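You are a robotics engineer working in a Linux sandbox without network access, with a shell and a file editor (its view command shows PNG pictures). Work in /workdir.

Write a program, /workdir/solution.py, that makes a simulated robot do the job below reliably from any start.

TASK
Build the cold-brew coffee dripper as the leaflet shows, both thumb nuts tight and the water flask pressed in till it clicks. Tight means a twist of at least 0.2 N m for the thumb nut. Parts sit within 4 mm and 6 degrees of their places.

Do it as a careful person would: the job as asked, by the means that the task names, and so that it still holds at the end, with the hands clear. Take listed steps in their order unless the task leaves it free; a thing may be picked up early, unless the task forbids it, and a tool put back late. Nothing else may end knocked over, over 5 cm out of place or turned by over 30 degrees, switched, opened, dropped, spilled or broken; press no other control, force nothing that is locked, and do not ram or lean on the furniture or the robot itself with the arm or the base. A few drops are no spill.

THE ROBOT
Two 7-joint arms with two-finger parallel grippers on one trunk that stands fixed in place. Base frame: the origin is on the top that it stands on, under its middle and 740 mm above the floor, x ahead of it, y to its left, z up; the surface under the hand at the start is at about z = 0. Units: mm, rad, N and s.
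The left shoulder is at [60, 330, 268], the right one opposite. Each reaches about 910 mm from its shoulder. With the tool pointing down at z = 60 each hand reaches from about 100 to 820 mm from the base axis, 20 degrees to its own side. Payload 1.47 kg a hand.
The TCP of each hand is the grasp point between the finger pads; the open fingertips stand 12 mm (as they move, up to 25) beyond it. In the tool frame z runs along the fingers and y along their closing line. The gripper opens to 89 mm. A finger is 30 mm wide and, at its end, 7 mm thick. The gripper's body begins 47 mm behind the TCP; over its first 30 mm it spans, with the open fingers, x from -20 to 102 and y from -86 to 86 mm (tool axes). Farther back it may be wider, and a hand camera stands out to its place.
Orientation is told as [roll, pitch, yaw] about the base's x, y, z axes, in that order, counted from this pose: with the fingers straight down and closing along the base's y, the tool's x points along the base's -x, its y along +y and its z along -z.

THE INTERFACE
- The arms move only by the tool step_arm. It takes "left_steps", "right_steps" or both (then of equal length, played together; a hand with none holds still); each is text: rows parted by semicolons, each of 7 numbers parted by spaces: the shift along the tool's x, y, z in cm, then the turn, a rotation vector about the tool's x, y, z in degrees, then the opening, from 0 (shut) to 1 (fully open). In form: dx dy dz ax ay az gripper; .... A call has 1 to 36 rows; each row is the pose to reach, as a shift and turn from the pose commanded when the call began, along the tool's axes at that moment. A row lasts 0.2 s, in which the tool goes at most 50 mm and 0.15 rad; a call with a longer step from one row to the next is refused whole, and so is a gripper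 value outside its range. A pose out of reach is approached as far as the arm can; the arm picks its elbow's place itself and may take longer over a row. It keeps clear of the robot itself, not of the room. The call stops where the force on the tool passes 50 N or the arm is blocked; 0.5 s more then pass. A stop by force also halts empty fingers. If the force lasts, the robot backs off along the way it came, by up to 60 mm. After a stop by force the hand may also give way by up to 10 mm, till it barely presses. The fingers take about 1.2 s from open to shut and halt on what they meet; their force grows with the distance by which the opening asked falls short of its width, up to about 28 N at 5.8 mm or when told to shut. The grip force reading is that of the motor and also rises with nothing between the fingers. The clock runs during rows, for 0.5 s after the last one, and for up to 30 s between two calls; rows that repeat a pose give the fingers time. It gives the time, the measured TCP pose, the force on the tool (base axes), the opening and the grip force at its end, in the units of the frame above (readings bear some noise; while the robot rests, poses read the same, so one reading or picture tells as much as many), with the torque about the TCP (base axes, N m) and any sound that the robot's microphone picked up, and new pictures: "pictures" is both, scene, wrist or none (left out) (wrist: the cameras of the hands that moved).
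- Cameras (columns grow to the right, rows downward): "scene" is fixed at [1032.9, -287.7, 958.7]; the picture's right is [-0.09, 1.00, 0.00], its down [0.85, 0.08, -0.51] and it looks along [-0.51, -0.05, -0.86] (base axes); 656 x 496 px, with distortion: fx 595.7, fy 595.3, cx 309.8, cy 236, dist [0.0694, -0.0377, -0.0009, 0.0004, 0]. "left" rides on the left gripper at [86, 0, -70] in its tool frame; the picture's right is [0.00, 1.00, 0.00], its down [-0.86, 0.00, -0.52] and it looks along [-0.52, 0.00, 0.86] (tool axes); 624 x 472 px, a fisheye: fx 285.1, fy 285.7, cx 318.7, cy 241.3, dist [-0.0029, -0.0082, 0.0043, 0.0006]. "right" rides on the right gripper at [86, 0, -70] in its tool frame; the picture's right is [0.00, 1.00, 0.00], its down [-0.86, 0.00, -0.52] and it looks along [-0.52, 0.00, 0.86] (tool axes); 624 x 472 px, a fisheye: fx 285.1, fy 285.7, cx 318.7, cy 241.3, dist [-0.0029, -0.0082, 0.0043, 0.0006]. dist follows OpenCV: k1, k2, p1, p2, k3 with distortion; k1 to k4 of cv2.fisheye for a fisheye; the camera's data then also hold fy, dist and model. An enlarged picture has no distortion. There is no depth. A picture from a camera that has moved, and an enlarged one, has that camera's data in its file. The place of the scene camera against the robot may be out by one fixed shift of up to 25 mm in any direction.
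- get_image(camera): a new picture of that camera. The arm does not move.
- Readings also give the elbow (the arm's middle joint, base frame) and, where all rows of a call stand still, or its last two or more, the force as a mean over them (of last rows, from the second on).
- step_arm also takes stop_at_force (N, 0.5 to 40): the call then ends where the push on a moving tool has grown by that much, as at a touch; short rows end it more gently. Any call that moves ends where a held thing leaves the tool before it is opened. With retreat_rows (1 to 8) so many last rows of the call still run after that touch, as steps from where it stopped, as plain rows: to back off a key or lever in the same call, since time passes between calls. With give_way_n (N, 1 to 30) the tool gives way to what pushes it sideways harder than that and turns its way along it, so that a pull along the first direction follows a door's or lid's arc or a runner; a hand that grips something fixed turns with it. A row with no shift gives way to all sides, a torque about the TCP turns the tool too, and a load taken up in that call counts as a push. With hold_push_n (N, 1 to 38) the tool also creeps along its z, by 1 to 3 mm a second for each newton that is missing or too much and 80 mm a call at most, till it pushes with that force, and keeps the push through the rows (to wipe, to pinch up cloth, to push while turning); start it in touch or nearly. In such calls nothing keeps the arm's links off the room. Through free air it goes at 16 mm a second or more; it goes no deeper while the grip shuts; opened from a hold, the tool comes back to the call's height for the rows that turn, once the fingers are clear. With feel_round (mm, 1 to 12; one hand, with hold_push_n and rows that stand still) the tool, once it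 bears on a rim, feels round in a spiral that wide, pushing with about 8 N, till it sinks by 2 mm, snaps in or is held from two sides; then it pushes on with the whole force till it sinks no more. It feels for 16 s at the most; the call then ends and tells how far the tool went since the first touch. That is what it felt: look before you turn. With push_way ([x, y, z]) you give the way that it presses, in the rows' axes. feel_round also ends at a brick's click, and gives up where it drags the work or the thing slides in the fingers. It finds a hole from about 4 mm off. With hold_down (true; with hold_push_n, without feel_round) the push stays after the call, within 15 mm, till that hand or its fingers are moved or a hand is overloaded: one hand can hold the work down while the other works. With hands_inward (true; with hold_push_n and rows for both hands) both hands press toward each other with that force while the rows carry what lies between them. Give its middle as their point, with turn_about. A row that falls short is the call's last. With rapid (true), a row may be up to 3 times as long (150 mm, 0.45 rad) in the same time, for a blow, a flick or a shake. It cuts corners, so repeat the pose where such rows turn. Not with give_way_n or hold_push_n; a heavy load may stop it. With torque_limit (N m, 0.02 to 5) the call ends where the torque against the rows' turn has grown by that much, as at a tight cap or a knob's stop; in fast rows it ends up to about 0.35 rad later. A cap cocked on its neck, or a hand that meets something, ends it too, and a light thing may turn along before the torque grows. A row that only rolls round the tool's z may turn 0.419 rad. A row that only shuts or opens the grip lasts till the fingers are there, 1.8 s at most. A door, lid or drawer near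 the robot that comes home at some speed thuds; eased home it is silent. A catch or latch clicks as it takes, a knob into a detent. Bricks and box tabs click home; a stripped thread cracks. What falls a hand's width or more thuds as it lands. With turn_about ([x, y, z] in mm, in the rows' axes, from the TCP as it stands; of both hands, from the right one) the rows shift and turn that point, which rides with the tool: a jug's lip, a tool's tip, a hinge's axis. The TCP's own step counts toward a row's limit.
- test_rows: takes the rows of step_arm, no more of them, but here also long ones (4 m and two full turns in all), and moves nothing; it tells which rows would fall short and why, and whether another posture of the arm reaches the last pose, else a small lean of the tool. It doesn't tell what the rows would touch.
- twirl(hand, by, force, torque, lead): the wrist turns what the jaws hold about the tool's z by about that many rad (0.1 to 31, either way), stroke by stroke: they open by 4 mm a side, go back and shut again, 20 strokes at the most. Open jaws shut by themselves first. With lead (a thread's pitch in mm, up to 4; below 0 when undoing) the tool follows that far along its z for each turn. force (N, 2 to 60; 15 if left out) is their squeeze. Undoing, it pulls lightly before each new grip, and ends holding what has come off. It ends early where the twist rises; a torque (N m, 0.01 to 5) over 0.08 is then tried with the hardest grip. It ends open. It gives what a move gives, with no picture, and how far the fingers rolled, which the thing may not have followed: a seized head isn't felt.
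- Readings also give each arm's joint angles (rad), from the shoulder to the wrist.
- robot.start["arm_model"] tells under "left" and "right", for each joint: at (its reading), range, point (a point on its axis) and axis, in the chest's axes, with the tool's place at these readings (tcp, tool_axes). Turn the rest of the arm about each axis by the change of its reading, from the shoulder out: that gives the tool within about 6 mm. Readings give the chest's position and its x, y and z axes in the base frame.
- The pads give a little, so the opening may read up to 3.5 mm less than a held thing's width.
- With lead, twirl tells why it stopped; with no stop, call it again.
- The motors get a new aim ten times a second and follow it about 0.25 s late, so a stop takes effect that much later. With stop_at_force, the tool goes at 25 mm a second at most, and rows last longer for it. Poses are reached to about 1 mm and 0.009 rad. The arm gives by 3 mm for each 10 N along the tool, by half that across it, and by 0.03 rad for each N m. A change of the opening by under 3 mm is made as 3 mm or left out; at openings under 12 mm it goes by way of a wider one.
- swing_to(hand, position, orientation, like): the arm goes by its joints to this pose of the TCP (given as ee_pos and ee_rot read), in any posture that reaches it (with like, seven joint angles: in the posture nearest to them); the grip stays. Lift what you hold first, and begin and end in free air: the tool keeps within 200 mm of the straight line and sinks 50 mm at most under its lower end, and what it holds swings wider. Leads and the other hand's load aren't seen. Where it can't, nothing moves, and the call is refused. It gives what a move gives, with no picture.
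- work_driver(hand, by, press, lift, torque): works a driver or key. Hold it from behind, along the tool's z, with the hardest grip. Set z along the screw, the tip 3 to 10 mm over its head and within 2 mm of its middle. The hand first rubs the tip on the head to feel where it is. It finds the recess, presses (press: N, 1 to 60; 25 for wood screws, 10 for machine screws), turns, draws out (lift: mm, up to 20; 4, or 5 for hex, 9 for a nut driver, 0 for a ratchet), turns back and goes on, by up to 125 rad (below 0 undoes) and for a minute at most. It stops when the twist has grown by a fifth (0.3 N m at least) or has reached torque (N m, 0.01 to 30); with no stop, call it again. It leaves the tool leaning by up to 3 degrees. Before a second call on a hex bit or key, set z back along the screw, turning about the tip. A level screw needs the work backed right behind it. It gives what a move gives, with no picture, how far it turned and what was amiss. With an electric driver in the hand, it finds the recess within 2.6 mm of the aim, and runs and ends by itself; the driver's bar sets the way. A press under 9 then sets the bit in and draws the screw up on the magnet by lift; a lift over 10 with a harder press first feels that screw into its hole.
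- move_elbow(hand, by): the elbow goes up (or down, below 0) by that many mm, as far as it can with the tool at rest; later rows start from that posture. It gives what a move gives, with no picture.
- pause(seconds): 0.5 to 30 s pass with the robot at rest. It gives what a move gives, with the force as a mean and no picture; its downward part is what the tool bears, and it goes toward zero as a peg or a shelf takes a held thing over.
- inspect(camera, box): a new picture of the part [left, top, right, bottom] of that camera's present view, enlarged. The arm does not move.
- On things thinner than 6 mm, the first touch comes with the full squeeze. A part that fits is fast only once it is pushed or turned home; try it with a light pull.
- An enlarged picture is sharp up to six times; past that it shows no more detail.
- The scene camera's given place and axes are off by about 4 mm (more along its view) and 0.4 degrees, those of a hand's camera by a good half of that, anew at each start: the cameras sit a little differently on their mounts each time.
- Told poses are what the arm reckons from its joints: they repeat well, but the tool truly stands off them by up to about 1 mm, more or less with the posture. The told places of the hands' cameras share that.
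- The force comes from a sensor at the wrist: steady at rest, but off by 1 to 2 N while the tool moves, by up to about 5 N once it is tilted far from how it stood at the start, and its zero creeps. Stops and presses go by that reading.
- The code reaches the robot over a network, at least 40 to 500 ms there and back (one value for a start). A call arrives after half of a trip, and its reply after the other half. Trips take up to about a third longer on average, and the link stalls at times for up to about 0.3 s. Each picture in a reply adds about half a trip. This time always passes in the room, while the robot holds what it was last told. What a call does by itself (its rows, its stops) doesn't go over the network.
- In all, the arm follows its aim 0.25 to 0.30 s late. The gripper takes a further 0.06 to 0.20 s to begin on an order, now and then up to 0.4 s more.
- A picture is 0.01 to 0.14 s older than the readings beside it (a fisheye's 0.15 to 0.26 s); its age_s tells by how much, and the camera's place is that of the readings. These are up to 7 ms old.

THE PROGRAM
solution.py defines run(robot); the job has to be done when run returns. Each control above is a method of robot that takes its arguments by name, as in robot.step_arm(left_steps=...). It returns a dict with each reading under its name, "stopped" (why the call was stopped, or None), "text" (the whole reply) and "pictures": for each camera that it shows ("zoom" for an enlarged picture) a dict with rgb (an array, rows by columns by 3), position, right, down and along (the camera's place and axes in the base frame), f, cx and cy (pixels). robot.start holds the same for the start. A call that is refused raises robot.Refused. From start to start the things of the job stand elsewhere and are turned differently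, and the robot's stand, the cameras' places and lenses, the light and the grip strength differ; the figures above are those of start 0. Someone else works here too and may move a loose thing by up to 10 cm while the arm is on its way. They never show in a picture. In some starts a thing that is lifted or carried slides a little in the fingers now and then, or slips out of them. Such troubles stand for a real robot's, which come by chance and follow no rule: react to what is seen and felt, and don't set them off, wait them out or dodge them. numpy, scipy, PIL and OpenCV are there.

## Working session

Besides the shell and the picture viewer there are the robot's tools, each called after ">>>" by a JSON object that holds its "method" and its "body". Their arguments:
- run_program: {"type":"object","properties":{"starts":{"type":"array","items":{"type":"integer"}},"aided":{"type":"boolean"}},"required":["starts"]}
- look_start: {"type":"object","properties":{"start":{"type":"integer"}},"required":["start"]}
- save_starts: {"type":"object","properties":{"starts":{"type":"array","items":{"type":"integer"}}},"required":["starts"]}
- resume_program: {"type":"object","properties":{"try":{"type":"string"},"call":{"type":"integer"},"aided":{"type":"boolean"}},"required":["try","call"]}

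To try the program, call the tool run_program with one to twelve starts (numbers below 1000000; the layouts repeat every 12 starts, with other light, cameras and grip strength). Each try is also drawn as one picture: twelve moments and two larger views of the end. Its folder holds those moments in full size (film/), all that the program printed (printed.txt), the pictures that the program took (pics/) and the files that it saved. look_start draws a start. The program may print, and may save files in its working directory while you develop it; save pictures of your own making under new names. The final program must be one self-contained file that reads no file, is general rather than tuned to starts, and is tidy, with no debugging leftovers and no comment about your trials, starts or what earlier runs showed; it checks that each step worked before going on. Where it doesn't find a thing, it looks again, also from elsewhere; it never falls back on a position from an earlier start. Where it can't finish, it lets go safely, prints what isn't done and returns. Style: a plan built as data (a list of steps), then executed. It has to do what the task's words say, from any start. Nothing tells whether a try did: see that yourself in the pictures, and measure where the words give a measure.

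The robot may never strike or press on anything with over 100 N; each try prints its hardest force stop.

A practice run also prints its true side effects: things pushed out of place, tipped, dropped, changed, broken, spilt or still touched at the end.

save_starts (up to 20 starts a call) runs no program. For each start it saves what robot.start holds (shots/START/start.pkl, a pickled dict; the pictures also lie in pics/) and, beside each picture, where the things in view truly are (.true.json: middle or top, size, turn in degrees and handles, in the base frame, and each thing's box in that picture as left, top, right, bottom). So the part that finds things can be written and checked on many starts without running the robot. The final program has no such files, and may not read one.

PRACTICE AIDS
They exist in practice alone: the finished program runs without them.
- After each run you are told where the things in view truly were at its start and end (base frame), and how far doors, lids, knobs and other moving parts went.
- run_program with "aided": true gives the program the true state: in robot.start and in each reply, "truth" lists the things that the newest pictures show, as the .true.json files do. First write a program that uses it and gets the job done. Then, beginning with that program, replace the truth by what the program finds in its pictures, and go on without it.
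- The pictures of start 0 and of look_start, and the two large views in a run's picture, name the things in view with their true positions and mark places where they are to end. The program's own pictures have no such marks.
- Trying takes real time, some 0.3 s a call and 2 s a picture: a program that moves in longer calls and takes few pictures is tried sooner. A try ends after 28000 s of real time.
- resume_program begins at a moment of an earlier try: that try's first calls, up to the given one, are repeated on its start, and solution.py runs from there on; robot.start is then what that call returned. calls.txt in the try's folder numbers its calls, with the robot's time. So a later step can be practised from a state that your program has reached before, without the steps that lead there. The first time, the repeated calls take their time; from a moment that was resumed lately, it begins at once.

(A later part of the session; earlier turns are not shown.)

```bash
cd /workdir && cat lg; ./lg 027_start65 '^$' 200 | awk '/first nut/{f=1} f' | head -120; cat runs/027_start65/printed.txt | head -60
```

```text
#!/bin/sh
# lg run [grep -v pattern]
f=$(ls -d /workdir/runs/$1*)/log.txt
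sed -e "s/'right_steps': //; s/'left_steps': //; s/stop_at_force/saf/; s/stopped in row/row/; s/ (right hand): the force on the tool changed by as much as was asked/ TOUCH/" $f | grep -v "${2:-swing_to\|step_arm r {1}}" | cut -c1-${3:-260}
===== set in the first nut
   [451] t876 step_arm r {1} -> [354.1, -269.3, 324.1] F[-0.1, -0.5, 0.5] g52.8  
   [452] t878 swing_to r {} -> [457.4, -179.3, 420.7] F[-0.5, 0.1, 1.9] g52.8  
   [453] t880 swing_to r {} -> [473.1, -68.3, 102.3] F[-0.2, -0.6, 0.8] g52.4  
  fit#107 track thumb nut | 0.86 p1.2 [0.8 1.1 1.3] [ 0.2  0.4 -0. ]
   [456] t882 step_arm r {3, 'saf': 6} -> [475.1, -67.3, 78.6] F[-0.2, -0.5, 0.7] g52.8  
  fit#108 track thumb nut | 0.87 p1.2 [ 0.2 -0.2 -0.1] [ 0.1 -0.1 -0. ]
   [459] t886 step_arm r {9, 'saf': 6} -> [474.5, -68.1, 42.5] F[-0.3, -0.5, 0.8] g52.4  
   [460] t888 step_arm r {1} -> [474.5, -68.1, 42.8] F[-0.3, -0.5, 1.0] g27.2  
   [461] t890 step_arm r {5, 'saf': 15} -> [473.9, -67.9, 93.2] F[-0.2, -0.5, -0.1] g27.2  
  fit#109 track_held thumb nut | 0.90 p0.3 [ 0.2 -0.   0.1] [ 0.3 -0.1  0. ]
   [464] t893 swing_to r {} -> [419.2, -150.4, 244.3] F[0.0, -0.4, 0.0] g27.2  
   [465] t894 swing_to r {} -> [299.3, -216.5, 340.6] F[-0.1, -0.6, 0.0] g27.2  
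  fit#110 track_held thumb nut | 0.90 p0.3 [-0.1 -0.1 -0.3] [-0.1  0.  -0. ]
  fit#111 track_dripper plinth | 0.83 p1.2 [0.7 0.4 0.5] [-0.1 -0.4  0.1]
   miss [  0.54   0.3  -30.33] h 59.33 turn 0.03
   [468] t898 step_arm r {7, 'saf': 5} -> [300.5, -216.3, 310.5] F[-0.3, -0.8, 0.3] g27.2  
  fit#112 track_held thumb nut | 0.89 p0.3 [-0.  0. -0.] [0. 0. 0.]
  fit#113 track_dripper plinth | 0.75 p0.5 [ 0.  -0.1 -0.1] [-0.  0.  0.]
   miss [  0.42   0.06 -10.  ] h 29.00 turn 0.02
   [471] t901 step_arm r {3, 'saf': 5} -> [300.6, -216.2, 300.9] F[-0.3, -0.5, 0.1] g27.2  
  fit#114 track_held thumb nut | 0.90 p0.3 [-0. -0. -0.] [-0.1  0.1 -0. ]
  fit#115 track_dripper plinth | 0.77 p1.2 [-1.4  0.1 -1.6] [ 0.1  0.1 -0.1]
   miss [-2.22 -0.24 -3.89] h 20.89 turn 0.11
   [474] t904 step_arm r {1, 'saf': 5} -> [298.7, -216.6, 296.7] F[-0.2, -0.4, 0.6] g27.2  
   [475] t905 step_arm r {21, 'saf': 5} -> [299.3, -216.2, 296.9] F[-0.5, -0.4, 1.1] g27.2 row 6 TOUCH 
   stop at 16.79 [-0.5 -0.4  1.1]
   [476] t923 step_arm r {2, 'hold_push_n': 10, 'feel_round': 3} -> [298.1, -214.2, 296.3] F[-0.2, -0.7, 8.9] g27.2  ['the right tool went since the first touch: [-1.7, 2.1, -0.1]']
   [477] t925 step_arm r {21, 'saf': 5} -> [297.6, -214.6, 292.8] F[-0.3, -0.6, -0.1] g26.8 row 10 TOUCH 
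   stop at 12.69 [-0.3 -0.6 -0.1]
   [478] t943 step_arm r {2, 'hold_push_n': 10, 'feel_round': 3} -> [295.9, -213.2, 289.1] F[-0.5, -0.7, 7.8] g26.8  ['the right tool went since the first touch: [-1.9, 1.6, -0.1]']
   [479] t944 step_arm r {13, 'saf': 5} -> [295.6, -213.2, 289.2] F[-0.5, -0.7, 1.7] g26.8 row 3 TOUCH 
   stop at 9.09 [-0.5 -0.7  1.7]
===== tighten the first nut
   [480] t964 twirl r {'by': 31, 'force': 15, 'torque': 0.3, 'lead': 1.25} -> [296.1, -213.3, 289.2] F[-0.5, -0.4, 1.0] g0.0 the grip shut on nothing ['heard: thud, thud, thud', 'fingers rolled: 3.316
   [481] t966 step_arm r {1} -> [296.3, -213.1, 289.3] F[-0.2, -0.6, 0.6] g53.2  
   [482] t969 step_arm r {7, 'saf': 8} -> [296.3, -213.6, 349.7] F[-0.2, -0.5, 0.5] g53.2  
  fit#116 track_dripper plinth | 0.87 p1.2 [1.3 1.3 1.4] [-0.5  0.4 -0.1]
  fit#117 track thumb nut | 0.39 p7 [ 4.2 10.2 -0.4] [-0.3  2.   0. ]
   [485] t972 step_arm r {1} -> [296.2, -213.6, 349.2] F[-0.2, -0.5, 0.7] g88.8  
   [486] t974 swing_to r {} -> [294.8, -232.6, 370.1] F[-0.9, -0.3, 1.1] g88.8  
   [489] t981 swing_to r {} -> [284.5, -207.1, 370.6] F[-0.3, -0.5, 0.7] g88.8  
  fit#118 examine thumb nut | 0.32 p3 [ 0.  -1.5 -4. ] [-9.3 11.3 -0. ]
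   alikes [0.04 0.21]
  fit#119 examine thumb nut | 0.34 p3 [-0.6 -4.1  0.6] [-7.4 -6.7 -3.9]
SETBACK the thumb nut isn't in its place 
===== set in the first nut
   [492] t989 swing_to r {} -> [294.5, -232.2, 370.6] F[-0.8, -0.5, 1.2] g88.8  
   [495] t995 swing_to r {} -> [284.5, -206.8, 370.8] F[-0.1, -0.7, 1.2] g88.8  
  fit#120 examine thumb nut | 0.28 p3 [-0.  -3.3 -1.4] [-11.1   1.4  -0. ]
   alikes [0.14 0.19]
  fit#121 examine thumb nut | 0.33 p3 [-0.3  0.1 -0.4] [ 6.8 -2.   5.4]
   [498] t1000 swing_to r {} -> [357.5, -159.7, 239.1] F[-0.1, -0.8, 0.3] g88.8  
   [501] t1004 swing_to r {} -> [242.3, -158.1, 239.1] F[0.0, -0.8, 0.5] g88.8  
   [504] t1006 swing_to r {} -> [252.0, -142.6, 292.6] F[-0.4, -0.7, 1.1] g88.8  
   [505] t1011 swing_to r {} -> [268.5, -245.2, 299.9] F[-0.4, -0.6, 0.8] g88.8  
   [508] t1016 swing_to r {} -> [356.2, -335.1, 269.0] F[-0.8, -0.5, 1.5] g88.8  
gather thumb nut ((-0.11), ([ 262., -186.,  282.])) ((-0.25), ([ 251., -210.,  300.])) ((-0.39), ([ 265., -253.,  292.])) ((-0.52), ([ 290., -134.,  253.]))
   [511] t1024 swing_to r {} -> [667.1, -363.7, 364.0] F[-0.3, -0.5, 0.8] g88.8  
   [512] t1025 swing_to r {} -> [656.6, -362.1, 253.2] F[0.0, -0.6, 0.0] g88.8  
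   [515] t1028 swing_to r {} -> [521.5, -226.5, 252.7] F[-0.3, -0.7, 0.4] g88.8  
   [518] t1031 swing_to r {} -> [378.1, -88.4, 252.6] F[0.0, -0.7, 0.7] g88.8  
   [521] t1039 swing_to r {} -> [258.7, 33.1, 252.6] F[-0.2, -0.6, 0.4] g88.8  
   [524] t1042 swing_to r {} -> [603.3, -419.3, 238.9] F[0.2, -0.5, 0.3] g88.8  
   [527] t1046 swing_to r {} -> [490.0, -264.9, 280.1] F[0.2, -0.7, 0.3] g88.8  
   [530] t1048 swing_to r {} -> [333.8, -150.4, 238.6] F[-0.1, -0.7, 0.1] g88.8  
   [533] t1051 swing_to r {} -> [200.0, -16.3, 238.5] F[0.2, -0.7, 0.3] g88.8  
   [536] t1056 swing_to r {} -> [536.2, -480.8, 238.7] F[-0.7, -0.5, 1.2] g88.8  
POSTURE [-0.69  0.02  0.28  2.04  0.33  1.01  1.77] [-1.05  0.02  0.64  2.04  0.32  1.    1.78]
   [539] t1060 swing_to r {} -> [381.7, -367.0, 280.2] F[-1.0, -0.7, 1.4] g88.8  
   [542] t1062 swing_to r {} -> [388.8, -373.4, 339.5] F[-0.8, -0.9, 1.3] g88.8  
   [543] t1064 swing_to r {} -> [294.7, -185.5, 298.7] F[-0.3, -0.3, 0.9] g88.8  
   [546] t1071 swing_to r {} -> [133.0, -79.2, 239.0] F[-0.9, -0.8, 1.2] g88.8  
gather thumb nut ((0.24), ([492., 218.,  11.])) ((-0.3), ([461., 251.,  33.])) ((-0.57), ([276., 248.,  50.])) ((-0.6), ([262., 171.,  54.])) ((-0.66), ([474., 199.,  75.]))
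   [549] t1089 swing_to r {} -> [706.9, -295.1, 245.0] F[-0.7, -0.8, 0.5] g88.8  
   [552] t1092 swing_to r {} -> [552.8, -140.6, 244.9] F[-0.4, -0.7, 0.7] g88.8  
   [555] t1095 swing_to r {} -> [396.7, 14.9, 245.3] F[-0.7, -0.8, 0.8] g88.8  
   [558] t1098 swing_to r {} -> [281.2, 129.4, 253.4] F[-0.6, -0.8, 0.7] g88.8  
   [561] t1101 swing_to r {} -> [585.4, -176.8, 256.4] F[-0.6, -0.8, 0.7] g88.8  
   [562] t1103 swing_to r {} -> [551.3, -625.7, 244.5] F[-0.8, -0.7, 0.6] g88.8  
   [565] t1107 swing_to r {} -> [396.9, -470.4, 245.3] F[-0.6, -0.6, 0.8] g88.8  
   [568] t1110 swing_to r {} -> [240.9, -314.0, 244.6] F[-0.8, -0.7, 0.5] g88.8  
   [571] t1112 swing_to r {} -> [260.7, -318.6, 282.9] F[-0.8, -0.5, 1.0] g88.8  
   [572] t1115 swing_to r {} -> [155.8, -119.0, 324.0] F[-1.3, -0.4, 1.2] g88.8  
   [573] t1116 swing_to r {} -> [126.8, -139.5, 236.4] F[-0.4, -0.5, 0.1] g88.8  
   [576] t1120 swing_to r {} -> [503.4, -472.1, 444.8] F[-0.7, 0.0, 2.1] g88.8  
   [577] t1122 swing_to r {} -> [512.0, -460.1, 222.1] F[-0.8, -0.4, 1.4] g88.8  
   [580] t1126 swing_to r {} -> [429.6, -435.2, 334.4] F[-0.8, -0.4, 1.8] g88.8  
   [581] t1128 swing_to r {} -> [340.7, -380.8, 256.8] F[-1.0, -0.4, 1.5] g88.8  
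   [584] t1132 swing_to r {} -> [286.6, -210.2, 339.8] F[-1.4, -0.3, 1.9] g88.8  
   [585] t1135 swing_to r {} -> [195.7, -126.7, 259.0] F[-1.2, -0.5, 1.8] g88.8  
   [586] t1136 swing_to r {} -> [201.1, -148.7, 221.8] F[-0.9, -0.2, 1.5] g88.8  
   [589] t1138 swing_to r {} -> [115.4, -70.1, 235.8] F[-1.4, -0.2, 1.0] g88.8  
gather thumb nut ((0.21), ([308., 292.,  11.])) ((-0.04), ([347., 362.,   7.])) ((-0.45), ([281., 241.,   2.])) ((-0.66), ([467., 267.,  41.])) ((-0.68), ([267., 198.,  52.])) ((-0.69), ([228., 136., 
   [592] t1162 swing_to r {} -> [209.9, -132.1, 519.1] F[-2.1, 0.0, 2.4] g88.8  
   [593] t1166 swing_to r {} -> [334.2, 251.0, 162.4] F[-1.1, -0.4, 1.1] g88.8  
   [596] t1173 swing_to r {} -> [299.7, 286.3, 169.2] F[-0.8, -0.4, 0.7] g88.8  
  fit#122 examine thumb nut | 0.23 p3 [1.6 0.7 1.1] [ 2.4  3.  -0.5]
   alikes [0.15 0.11]
  fit#123 examine thumb nut | 0.24 p3 [0.1 0.1 0.1] [ 0.6 -1.2  1.6]
   [599] t1180 swing_to r {} -> [808.6, -350.6, 248.9] F[-0.4, -0.4, 0.8] g88.8  
   [602] t1183 swing_to r {} -> [645.6, -178.4, 252.9] F[-0.5, -0.3, 0.8] g88.8  
   [605] t1186 swing_to r {} -> [447.0, 19.9, 252.5] F[-0.5, -0.4, 1.2] g88.8  
   [608] t1188 swing_to r {} -> [249.0, 217.3, 252.2] F[-0.8, -0.5, 0.9] g88.8  
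   [611] t1192 swing_to r {} -> [619.8, -154.1, 246.3] F[-0.3, -0.4, 0.7] g88.8  
   [612] t1194 swing_to r {} -> [542.6, -671.4, 252.7] F[0.1, 0.1, 0.3] g88.8  
   [615] t1198 swing_to r {} -> [346.0, -474.7, 252.4] F[-0.3, -0.5, 0.3] g88.8  
   [618] t1201 swing_to r {} -> [161.7, -262.9, 299.4] F[-0.2, -0.7, 0.1] g88.8  
   [621] t1208 swing_to r {} -> [-14.5, -140.4, 346.7] F[-0.6, -0.4, 0.7] g88.8  
   [622] t1209 swing_to r {} -> [-31.7, -123.5, 249.6] F[-0.8, -0.4, 0.5] g88.8  
NOWAY ([ 1.97, -1.18, -0.07,  2.85,  0.04,  1.25, -0.43]) ([-0.32,  0.37, -0.03,  1.55,  0.1 ,  1.02, -0.38])
   [625] t1225 swing_to r {} -> [-14.0, -140.7, 346.7] F[-0.8, -0.4, 0.6] g88.8  
   [626] t1227 swing_to r {} -> [192.5, -125.7, 395.3] F[-1.4, 0.0, 1.1] g88.8  
   [627] t1229 swing_to r {} -> [516.5, -327.4, 252.6] F[-0.7, -0.6, 0.4] g88.8  
   [630] t1234 swing_to r {} -> [334.8, -87.1, 246.3] F[-0.2, -0.8, 0.1] g88.8  
   [633] t1236 swing_to r {} -> [120.6, 67.9, 253.1] F[-0.6, -0.5, 0.6] g88.8  
gather thumb nut ((0.39), ([278., 248.,  16.])) ((0.17), ([297., 190.,  22.])) ((0.05), ([456., 267.,  22.])) ((-0.05), ([ 336., -278.,   48.])) ((-0.05), ([353., 364.,   7.])) ((-0.16), ([316., 291.,
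   [636] t1264 swing_to r {} -> [305.4, 206.6, 166.5] F[-1.0, -0.4, 0.9] g88.8  
   [639] t1270 swing_to r {} -> [289.0, 252.1, 129.1] F[-0.5, -0.4, 0.9] g88.8  
  fit#124 examine thumb nut | 0.44 p3 [ 1.1  1.8 -2.7] [ 9.8 -9.7 -1.8]
set in the wide shelf: the wide shelf slipped out of the fingers
tighten the first nut: the thumb nut isn't in its place
set in the first nut: can't find the thumb nut
set in the first nut: can't find the thumb nut
set in the first nut: can't find the thumb nut
set in the first nut: can't find the thumb nut
set in the first nut: can't find the thumb nut
set in the first nut: can't find the thumb nut
set in the first nut: can't find the thumb nut
set in the first nut: can't find the thumb nut
set in the first nut: can't find the thumb nut
set in the first nut: can't find the thumb nut
set in the first nut: can't find the thumb nut
set in the first nut: can't find the thumb nut
Not done: set in the first nut; tighten the first nut; set in the second nut; tighten the second nut; make sure that the first nut is still tight; set in the valve; set in the flask; press the flask in; set in the lid
```

View /workdir/runs/027_start65/film.png

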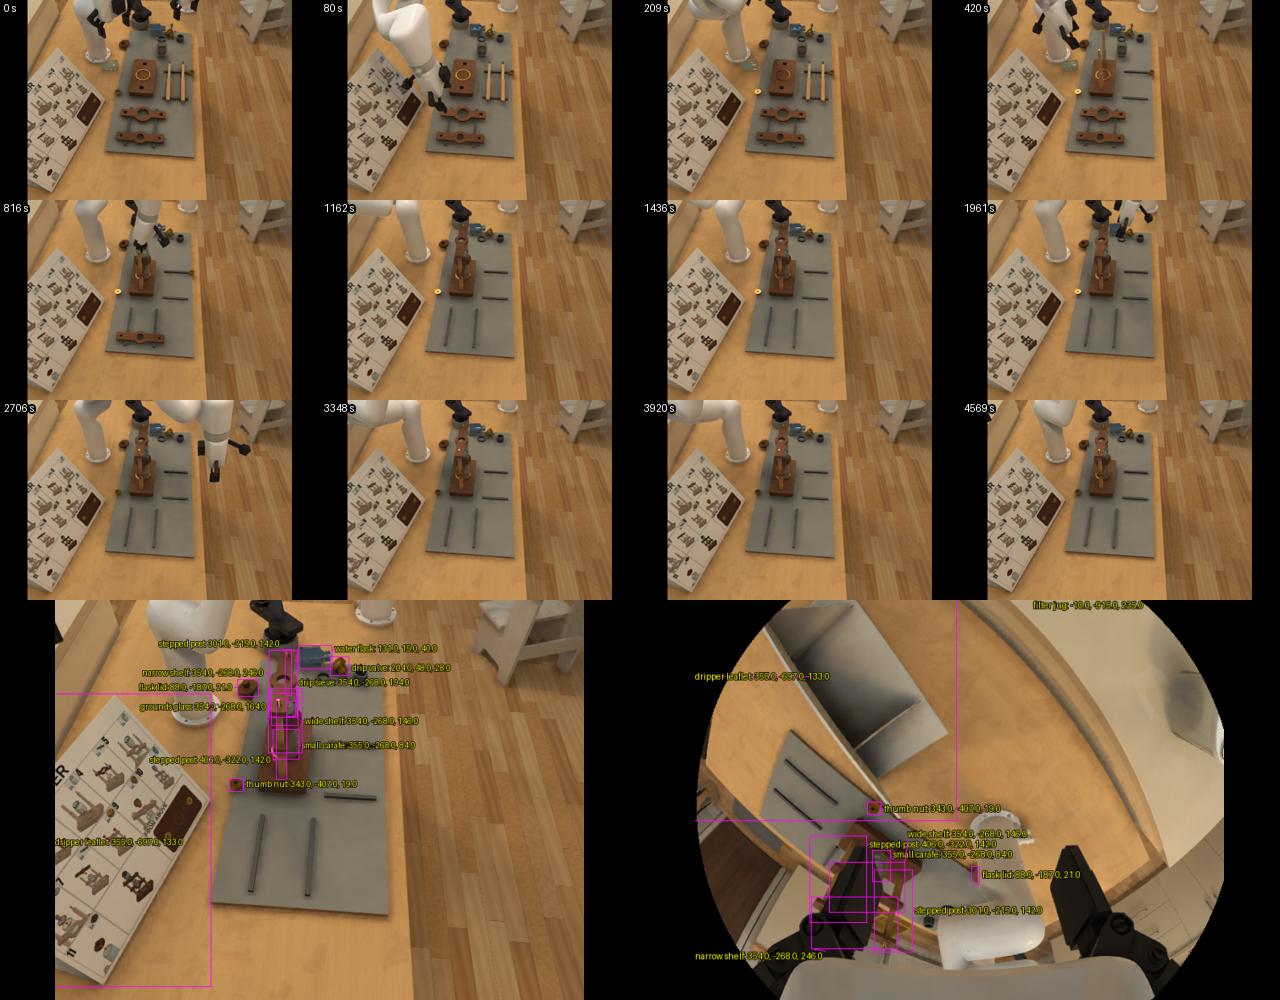

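```bash
cd /workdir && cat dev/fv.py; python3 dev/fv.py 027_start65 3 111 113 115 112 114 116; cat src/70_scout*
```

```text
"""fv.py run cols idx... : overlay logged fits"""
from sv import *
BYNAME={k.name:k for k in globals().values() if isinstance(k,Kind)}
def mkview(w,arms=None):
    pic=dict(rgb=cv2.imdecode(w['png'],1),f=w['f'][0],fy=w['f'][1],cx=w['c'][0],cy=w['c'][1],model=w['model'],dist=w['dist'])
    blinds=[(b.shape,b.pose,3.0) for b in ROBOT]
    for s,(pose,q,gap) in (w.get('arms') or arms).items():
        blinds.append((hand(gap).shape,pose,1.2) if np.linalg.norm(pose[:3,3]-w['camera'][:3,3])<130 else (Shape(Balls(*whole_arm(s,q))),np.eye(4),15.))
    v=View(pic,w['camera'],blinds,w['grey']); v.cam=w.get('cam'); return v
def rundir(run): return glob.glob(f'/workdir/runs/{run}*')[0] if 'start' not in run else f'/workdir/runs/{run}'
def getfit(run,i,F={}):
    if run not in F: F[run]=L(rundir(run)+'/fits.pkl')
    e=F[run][i]
    return e,[mkview(w,e['arms']) for w in e['views']]
def overlay(v,items,spacing=2.5):
    im=np.clip(v.rgb*1.3,0,255).astype('u1')
    for k,(s,p) in enumerate(items):
        pts,_=visible_edges(s,p,v,[(a,b,.5) for j,(a,b) in enumerate(items) if j!=k],spacing)
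        for u in v.project(to_world(p,pts)): cv2.circle(im,tuple(int(round(a*16)) for a in u),14,[(255,0,0),(0,255,0),(0,255,255),(255,0,255)][k%4],-1,cv2.LINE_AA,4)
    return im
if __name__=='__main__':
    ims=[]; run=sys.argv[1]
    for i in sys.argv[3:]:
        if ':' in i: run,i=i.split(':')
        e,vs=getfit(run,int(i))
        for v in vs[:2]:
            im=overlay(v,[(BYNAME[n].shape,p) for n,p,*_ in e['items']])
            cv2.putText(im,f"{i} {e['tag']} "+' '.join('%.2f'%a for a in e['ag']),(4,20),0,.7,(255,255,0),2,cv2.LINE_AA); ims.append(im)
    tile(ims,int(sys.argv[2]),size=min(624,1800//int(sys.argv[2])))
# ---------------------------------------------------------------- looking

SURE = 0.5          # share of a part's edges that agree where it truly is
CERTAIN = 0.65      # share that another thing doesn't reach
LIKELY = 0.33       # merit of a match that is worth a closer look
PLAYS = (1.2, 3, 7, 3, 3, 7, 7)


def with_axis_across(grip, kind):
    """A grip as flat pads leave it: the part's axis midway between them, a flat side on each."""
    middle = Z * np.mean(kind.grip[:2])
    axes = turn_onto(grip[:3, 2], unit(grip[:3, 2] * [1, 0, 1])) @ grip[:3, :3]
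    if kind.folds == 4:
        axes = axes @ spin(2, -wrap(4 * np.arctan2(axes[1, 0], axes[1, 1])) / 4)
    return frame(to_world(grip, middle) * [1, 0, 1] - axes @ middle, axes)


def grip_belief(arm, play):
    """Where a held part may be, if it can have slid by play (mm)."""
    kind, closing = arm.held.kind, unit(arm.grip[1, :3] * [1, 1, 0])
    pivot = frame(Z * np.mean(kind.grip[:2]), np.array([np.cross(closing, Z), closing, Z]).T)
    return Belief(arm.held.pose, (play, 0.5, play), (0.012, play / 30, play / 30 if kind.folds == 2 else 0.012), pivot)


def loose_belief(kind, pose, play, rise):
    """Where a part at rest may be, if it can be off by play sideways and by rise upwards (mm)."""
    return Belief(pose, (play, play, rise), (rise / 30, rise / 30, play / 30), frame(kind.shape.middle, pose[:3, :3].T))


def flat_belief(pose, play):
    return Belief(pose, (play, play, 1), (0.003, 0.003, play / 150))


def yaw_of(direction):
    return np.arctan2(direction[1], direction[0])


def levelled(pose):
    return frame(pose[:3, 3], spin(2, yaw_of(pose[:3, 0])))


def leaning_through(pose, hole, clearance=1.0):
    """A post's pose, leant no more than it takes for the post to pass through a hole."""
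    hole = to_local(pose, hole)
    excess = max(0, 1 - clearance / (np.hypot(*hole[:2]) + 1e-9))
    return pose @ frame(axes=turn_onto(Z, hole * [excess, excess, 1]))


def around(body, margin):
    """Points that enclose a body with a margin."""
    skin = body.shape.skin(body.shape.reach / 8)
    return to_world(body.pose, skin + margin * unit(skin - body.shape.middle))


class Scout:
    """Keeps track of things that are near where they are thought to be."""

    def __init__(self, rig):
        self.rig, self.planner, self.bodies, self.one = rig, rig.planner, rig.planner.bodies, rig.planner.one

    def dripper(self):
        return [body for body in self.bodies if body.home is not None]

    def blinds(self, *ignored):
        return as_blinds([body for body in self.bodies if body not in ignored and body.kind not in (TABLE, BOARD)])

    def aim(self, arm, point, distance, rise, bearing, ignored=()):
        """Aims an empty hand's camera at a point, from a direction in degrees; tells whether it could."""
        self.rig.withdraw(arm, FULL_GAP)
        joints = self.planner.vantage(arm, point, distance, np.radians(rise), np.radians(bearing), ignored)
        if joints is None:
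            return False
        try:
            self.rig.swing(arm, joints)
        except NoWay:
            return False
        return True

    def lookout(self, point, distance, rise, bearing, ignored=()):
        """Aims the camera of whichever empty hand can at a point; gives that arm, or None."""
        for arm in self.rig.arms.values():
            if arm.held or not arm.calibrated and self.planner.vantage(
                    arm, point, distance, np.radians(rise), np.radians(bearing), ignored) is None:
                continue
            self.prepare(arm)
            if self.aim(arm, point, distance, rise, bearing, ignored):
                return arm
        return None

    def calibrate(self, arm, play):
        """Finds how a hand's camera truly sits, from views of the plinth, which may be off by play (mm)."""
        plinth, views = self.one(PLINTH), []
        for rise, bearing in ((80, 180), (55, 225), (55, 135), (55, 45), (55, -45)):
            if self.aim(arm, plinth.middle, max(290, self.height() + 120), rise, bearing, self.dripper()):
                views.append(self.rig.close_up(arm.side, around(plinth, play)))
        belief, correction = flat_belief(plinth.pose, play), Belief(np.eye(4), 3, 0.007)
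        agreement = fit([(plinth.shape, belief)], views, self.blinds(plinth), (2 * play, 7, 5, 3, 2, 1.2, 0.8, 0.6),
                        [0.3] * len(views), correction)
        LOG.keep([(plinth.shape, belief)], play); LOG.fit(views, agreement); LOG.say("cal", correction.departure, belief.pose[:3, 3])  #DEV
        if agreement < CERTAIN:
            raise Astray(plinth, "isn't where it seemed")
        self.rig.corrections[arm.side] = self.rig.corrections[arm.side] @ correction.pose
        self.move_dripper(belief.pose)
        arm.calibrated = True

    def tune(self, camera, views):
        """Takes the tone of the board as a camera's grey."""
        grid = list(itertools.product(range(-360, 361, 15), range(-160, 161, 15), [BOARD_TOP]))
        points = to_world(self.one(BOARD).pose, grid)
        samples = [view.sample(tones(view, 0.8), view.project(points[view.shows(points)])) for view in views]
        self.rig.greys[camera] = np.median(np.vstack(samples), 0)
        for view in views:
            view.grey = self.rig.greys[camera]
        colour_map.cache_clear()

    def prepare(self, arm):
        if not arm.calibrated:
            self.calibrate(arm, 2)
            self.tune(arm.side, [self.rig.picture(arm.side)])

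    def height(self):
        return max(to_world(part.pose, part.shape.corners)[:, 2].max() for part in self.dripper())

    def move_dripper(self, pose):
        for part in self.dripper():
            part.pose = levelled(pose) @ part.home

    def measure(self, body, views, poses, plays):
        """How well a part agrees with the views, and where, when it is fitted from the best of some first poses."""
        finds = []
        for k, start in enumerate(poses):
            def items(play):
                return [(body.shape, loose_belief(body.kind, start, play, play if len(views) > 1 else 0.8))]

            agreement, (pose,) = best_fit(items, views, self.blinds(body), (3,) if k else plays)
            doubt = unrest(body.kind, pose, self.planner.things(body)) * (len(views) > 1) + 0.03 * bool(k)
            finds.append((agreement / body.kind.clarity - doubt, pose))
            LOG.hush = True  #DEV
        LOG.hush = False; len(poses) > 1 and LOG.say("   alikes", np.array([m for m, p in finds]))  #DEV
        return max(finds, key=merit_of)

    def track(self, view, body):
        """Measures a part that isn't held; tells whether it was seen."""
        poses = [body.pose, *(look_alikes(POST, body.pose) if body.kind is POST else ())]
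        merit, pose = self.measure(body, [view], poses, PLAYS)
        if merit > SURE:
            body.pose = pose
        return merit > SURE

    def track_held(self, view, arm):
        """Measures how a part lies in the hand; tells whether it was seen."""
        body = arm.held
        agreement, (pose,) = best_fit(lambda play: [(body.shape, grip_belief(arm, play))], [view],
                                      self.blinds(body), (0.3, *PLAYS, 12, 12, 12))
        if agreement > SURE * body.kind.clarity:
            arm.hold(body, pose)
        return agreement > SURE * body.kind.clarity

    def track_dripper(self, views, near, plays=PLAYS):
        """Measures the dripper near a point: it may sway as a whole, and each part in its play."""
        parts = self.dripper()

        def items(play):
            motion = Belief(np.eye(4), play, play / 250, frame(near))
            return [(part.shape, Belief(part.pose, *(np.multiply(own, min(1, play)) for own in part.kind.play),
                                        rides_on=motion)) for part in parts]

        agreement, poses = best_fit(items, views, self.blinds(*parts), plays)
        if agreement > SURE:
            for part, pose in zip(parts, poses):
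                part.pose = pose
            for post, shelf in itertools.product(parts, parts):
                if post.kind is POST and shelf.kind is NARROW_SHELF:
                    post.pose = leaning_through(post.pose, to_world(shelf.pose, post.home[:3, 3] * X))
        return agreement > SURE

    def close_views(self, body):
        """Enlarged views of a part from unlike sides."""
        middle, views = body.middle, []
        facing = np.degrees(yaw_of(SHOULDER["right"] - middle))
        for rise, bearing in ((50, 55), (50, -55), (50, 180), (85, 0)):
            arm = self.lookout(middle, 170 + body.shape.reach, rise, facing + bearing, [body])
            if arm:
                views.append(self.rig.close_up(arm.side, around(body, 18)))
                if angle_between(views[0].eye - middle, views[-1].eye - middle) > 0.6:
                    break
        return views

    def examine(self, body):
        """Looks closely whether a loose part is about where it seems, and puts its pose right; gives the views."""
        for _ in range(2):
            views, middle = self.close_views(body), body.middle
            merit, pose = self.measure(body, views, [body.pose, *look_alikes(body.kind, body.pose)], (3,))
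            if merit < 0.82:
                other = recognise(body.kind, views, middle, [known for known in self.bodies if known is not body])[1]
                if other is not None:
                    merit, pose = max((merit, pose), self.measure(body, views, [other], (3,)), key=merit_of)
            if merit > SURE:
                body.pose = pose
            if np.linalg.norm(body.middle - middle) < 15:
                break
        return views if merit > CERTAIN else []


class Searcher(Scout):
    """Finds things whose place isn't known."""

    def find_plinth(self, views, known, spots):
        poll = Poll(views, self.one(BOARD).pose, (480, 280), [], heights=(25, 45))
        merit, pose = max([(0, None), *(recognise(PLINTH, views, spot, known)
                                        for spot in [*spots, *poll.spots(PLINTH, known, 3)])], key=merit_of)
        LOG.say("plinth", merit, pose)  #DEV
        return pose if merit > SURE else None

    def overview(self):
        """Finds the board, the leaflet and the plinth from high above."""
        for control in (self.rig.withdraw, self.rig.park):
            for side in SIDES[::-1]:
                control(self.rig.arms[side])
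        arm, scene, fresh = self.rig.arms["right"], self.rig.picture("scene"), []
        for reach, bearings in ((420, (-45, 5, 55)), (620, (65, 25, -15))):
            fresh += [self.rig.picture(arm.side) for bearing in bearings
                      if self.aim(arm, SHOULDER[arm.side] * [1, 1, 0] + reach * heading(np.radians(bearing)),
                                  520, 75, bearing + 180)]
            LOG.views("over", [scene, *fresh])  #DEV
            poll = Poll([scene, *fresh], frame((400, 0, 0)), (600, 950), [], 12, np.arange(BOARD_TOP, 300, 36))
            self.bodies[1:] = [Body(BOARD, poll.sheet(BOARD)[1])]
            self.tune("scene", [scene])
            self.tune(arm.side, fresh)
            merit, pose = poll.sheet(LEAFLET)
            self.bodies.append(Body(LEAFLET, pose))
            LOG.say("sheets", merit, *[(b.kind.name, b.pose[:3, 3], round(np.degrees(yaw_of(b.pose[:3, 0])))) for b in self.bodies[1:]])  #DEV
            pose = self.find_plinth(fresh, self.bodies, [])
            if merit > 0.4 and pose is not None:
                self.bodies.append(Body(PLINTH, pose, np.eye(4)))
                return
        raise Setback("the board, the plinth and the leaflet weren't all found")

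    def tour(self, stations, distance=320):
        """Wide views of (point, rise, bearing) stations."""
        arms = (self.lookout(point, distance, rise, bearing, self.bodies) for point, rise, bearing in stations)
        return [self.rig.picture(arm.side) for arm in arms if arm]

    def rounds(self):
        """Stations from which the whole board shows, and others that show it and the table round it differently."""
        board = self.one(BOARD).pose
        yaw = np.degrees(yaw_of(board[:3, 0]))
        return [[(to_world(board, (u, v, 20)), rise, yaw + bearing) for v, rise, bearing in sides for u in spots]
                for spots, sides in (((-280, -90, 100, 290), ((-70, 80, 90), (70, 55, -90), (0, 55, 90))),
                                     ((-330, -110, 110, 330), ((-170, 60, 0), (170, 60, 180), (0, 45, 45))),
                                     ((-420, -140, 140, 420), ((-230, 80, -90), (230, 80, 90), (0, 70, -135))))]

    def settle_board(self, views):
        """Puts the board, the table and the leaflet right, and adds the board's fixtures."""
        for body in (self.one(BOARD), self.one(LEAFLET)):
            belief = flat_belief(body.pose, 15)
            agreement = fit([(body.shape, belief)], views, self.blinds(body), (30, 20, 12, 8, 5, 3))
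            LOG.say(body.kind.name, agreement, belief.pose[:3, 3], np.degrees(np.arctan2(belief.pose[1, 0], belief.pose[0, 0])))  #DEV
            body.pose = levelled(belief.pose)
        pose = self.one(TABLE).pose = self.one(BOARD).pose
        pose[2, 3] = self.one(PLINTH).pose[2, 3] - BOARD_TOP
        self.bodies.append(Body(FIXTURES, max(
            (pose, pose @ frame(axes=spin(2, np.pi))),
            key=lambda pose: fit([(FIXTURES.shape, flat_belief(pose, 1))], views, self.blinds(), (3, 2, 1.5)))))

    def confirm(self, kind, poses):
        """Adds a part at the first of the poses where a close look shows one; tells whether it did."""
        for pose in poses:
            body, found = Body(kind, pose), False
            self.bodies.append(body)
            try:
                found = self.examine(body)
            finally:
                if not found:
                    self.bodies.remove(body)
            if found:
                return True
        return False

    def gather(self, kinds, views, poll, doubt=0):
        """Adds the parts of these kinds that show in the views; gives the kinds that don't.

        With more doubt, more and poorer matches are looked at.
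        """
        LOG.views("tour", views)  #DEV
        missing = []
        for kind in kinds:
            finds = []
            for spot in poll.spots(kind, self.bodies, 5 + 2 * doubt):
                finds.append(recognise(kind, views, spot, self.bodies))
                if finds[-1][0] > 0.9 * kind.clarity:
                    break
            finds.sort(key=merit_of, reverse=True)
            LOG.say("gather", kind.name, *[(round(m, 2), Body(kind, p).middle.round()) for m, p in finds if p is not None])  #DEV
            if not self.confirm(kind, [pose for merit, pose in finds[:3 + doubt] if merit > LIKELY / (1 + doubt)]):
                missing.append(kind)
        return missing

    def search(self, kinds, views):
        """Tours the table round after round till parts of all these kinds are found."""
        for doubt, stations in enumerate(self.rounds()):
            views = views + self.tour(stations)
            if not any(body.kind is FIXTURES for body in self.bodies):
                self.settle_board(views)
            poll = Poll(views, self.one(BOARD).pose, (560, 380), [self.one(LEAFLET)])
            kinds = self.gather(kinds, views, poll, doubt)
            if not kinds:
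                return
        raise Setback("can't find the " + ", the ".join(kind.name for kind in kinds))

    def survey(self, kinds):
        """Finds all that stands on the table."""
        self.bodies[:] = [Body(TABLE, frame())]
        with self.planner.shunning(HAZE, frame()):
            self.overview()
        self.planner.shunned[1:] = [Body(BEYOND, self.one(BOARD).pose)]
        with self.planner.shunning(CROWD, self.one(BOARD).pose):
            self.calibrate(self.rig.arms["right"], 6)
            self.search(kinds, [])

    def seek(self, kind, poses, near):
        """Finds a part that has gone astray: at one of some poses, else near a point, else anywhere."""
        with self.planner.shunning(CROWD, self.one(BOARD).pose):
            if not self.confirm(kind, poses):
                views = self.tour([(near * [1, 1, 0] + 20 * Z, 55, bearing) for bearing in (45, 135, 225, 315)])
                poll = Poll(views, frame(near * [1, 1, 0]), (150, 150), [self.one(LEAFLET)],
                            heights=np.arange(10, self.height() + 50, 16))
                if self.gather([kind], views, poll):
                    self.search([kind], views)

    def seek_dripper(self):
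        """Finds the dripper again, which may have been moved."""
        plinth, height = self.one(PLINTH), self.height()
        with self.planner.shunning(HAZE, frame(Z * (height - HAZE.shape.box[1, 2]))):
            views = self.tour([(plinth.middle, 60, bearing) for bearing in (45, 135, 225, 315)], height + 220)
        pose = self.find_plinth(views, [body for body in self.bodies if body.home is None], [plinth.middle])
        if pose is None:
            raise Setback("can't find the plinth")
        self.move_dripper(pose @ frame(axes=spin(2, np.pi * (pose[:3, 0] @ plinth.pose[:3, 0] < 0))))
        self.calibrate(next(arm for arm in self.rig.arms.values() if not arm.held), 4)
```

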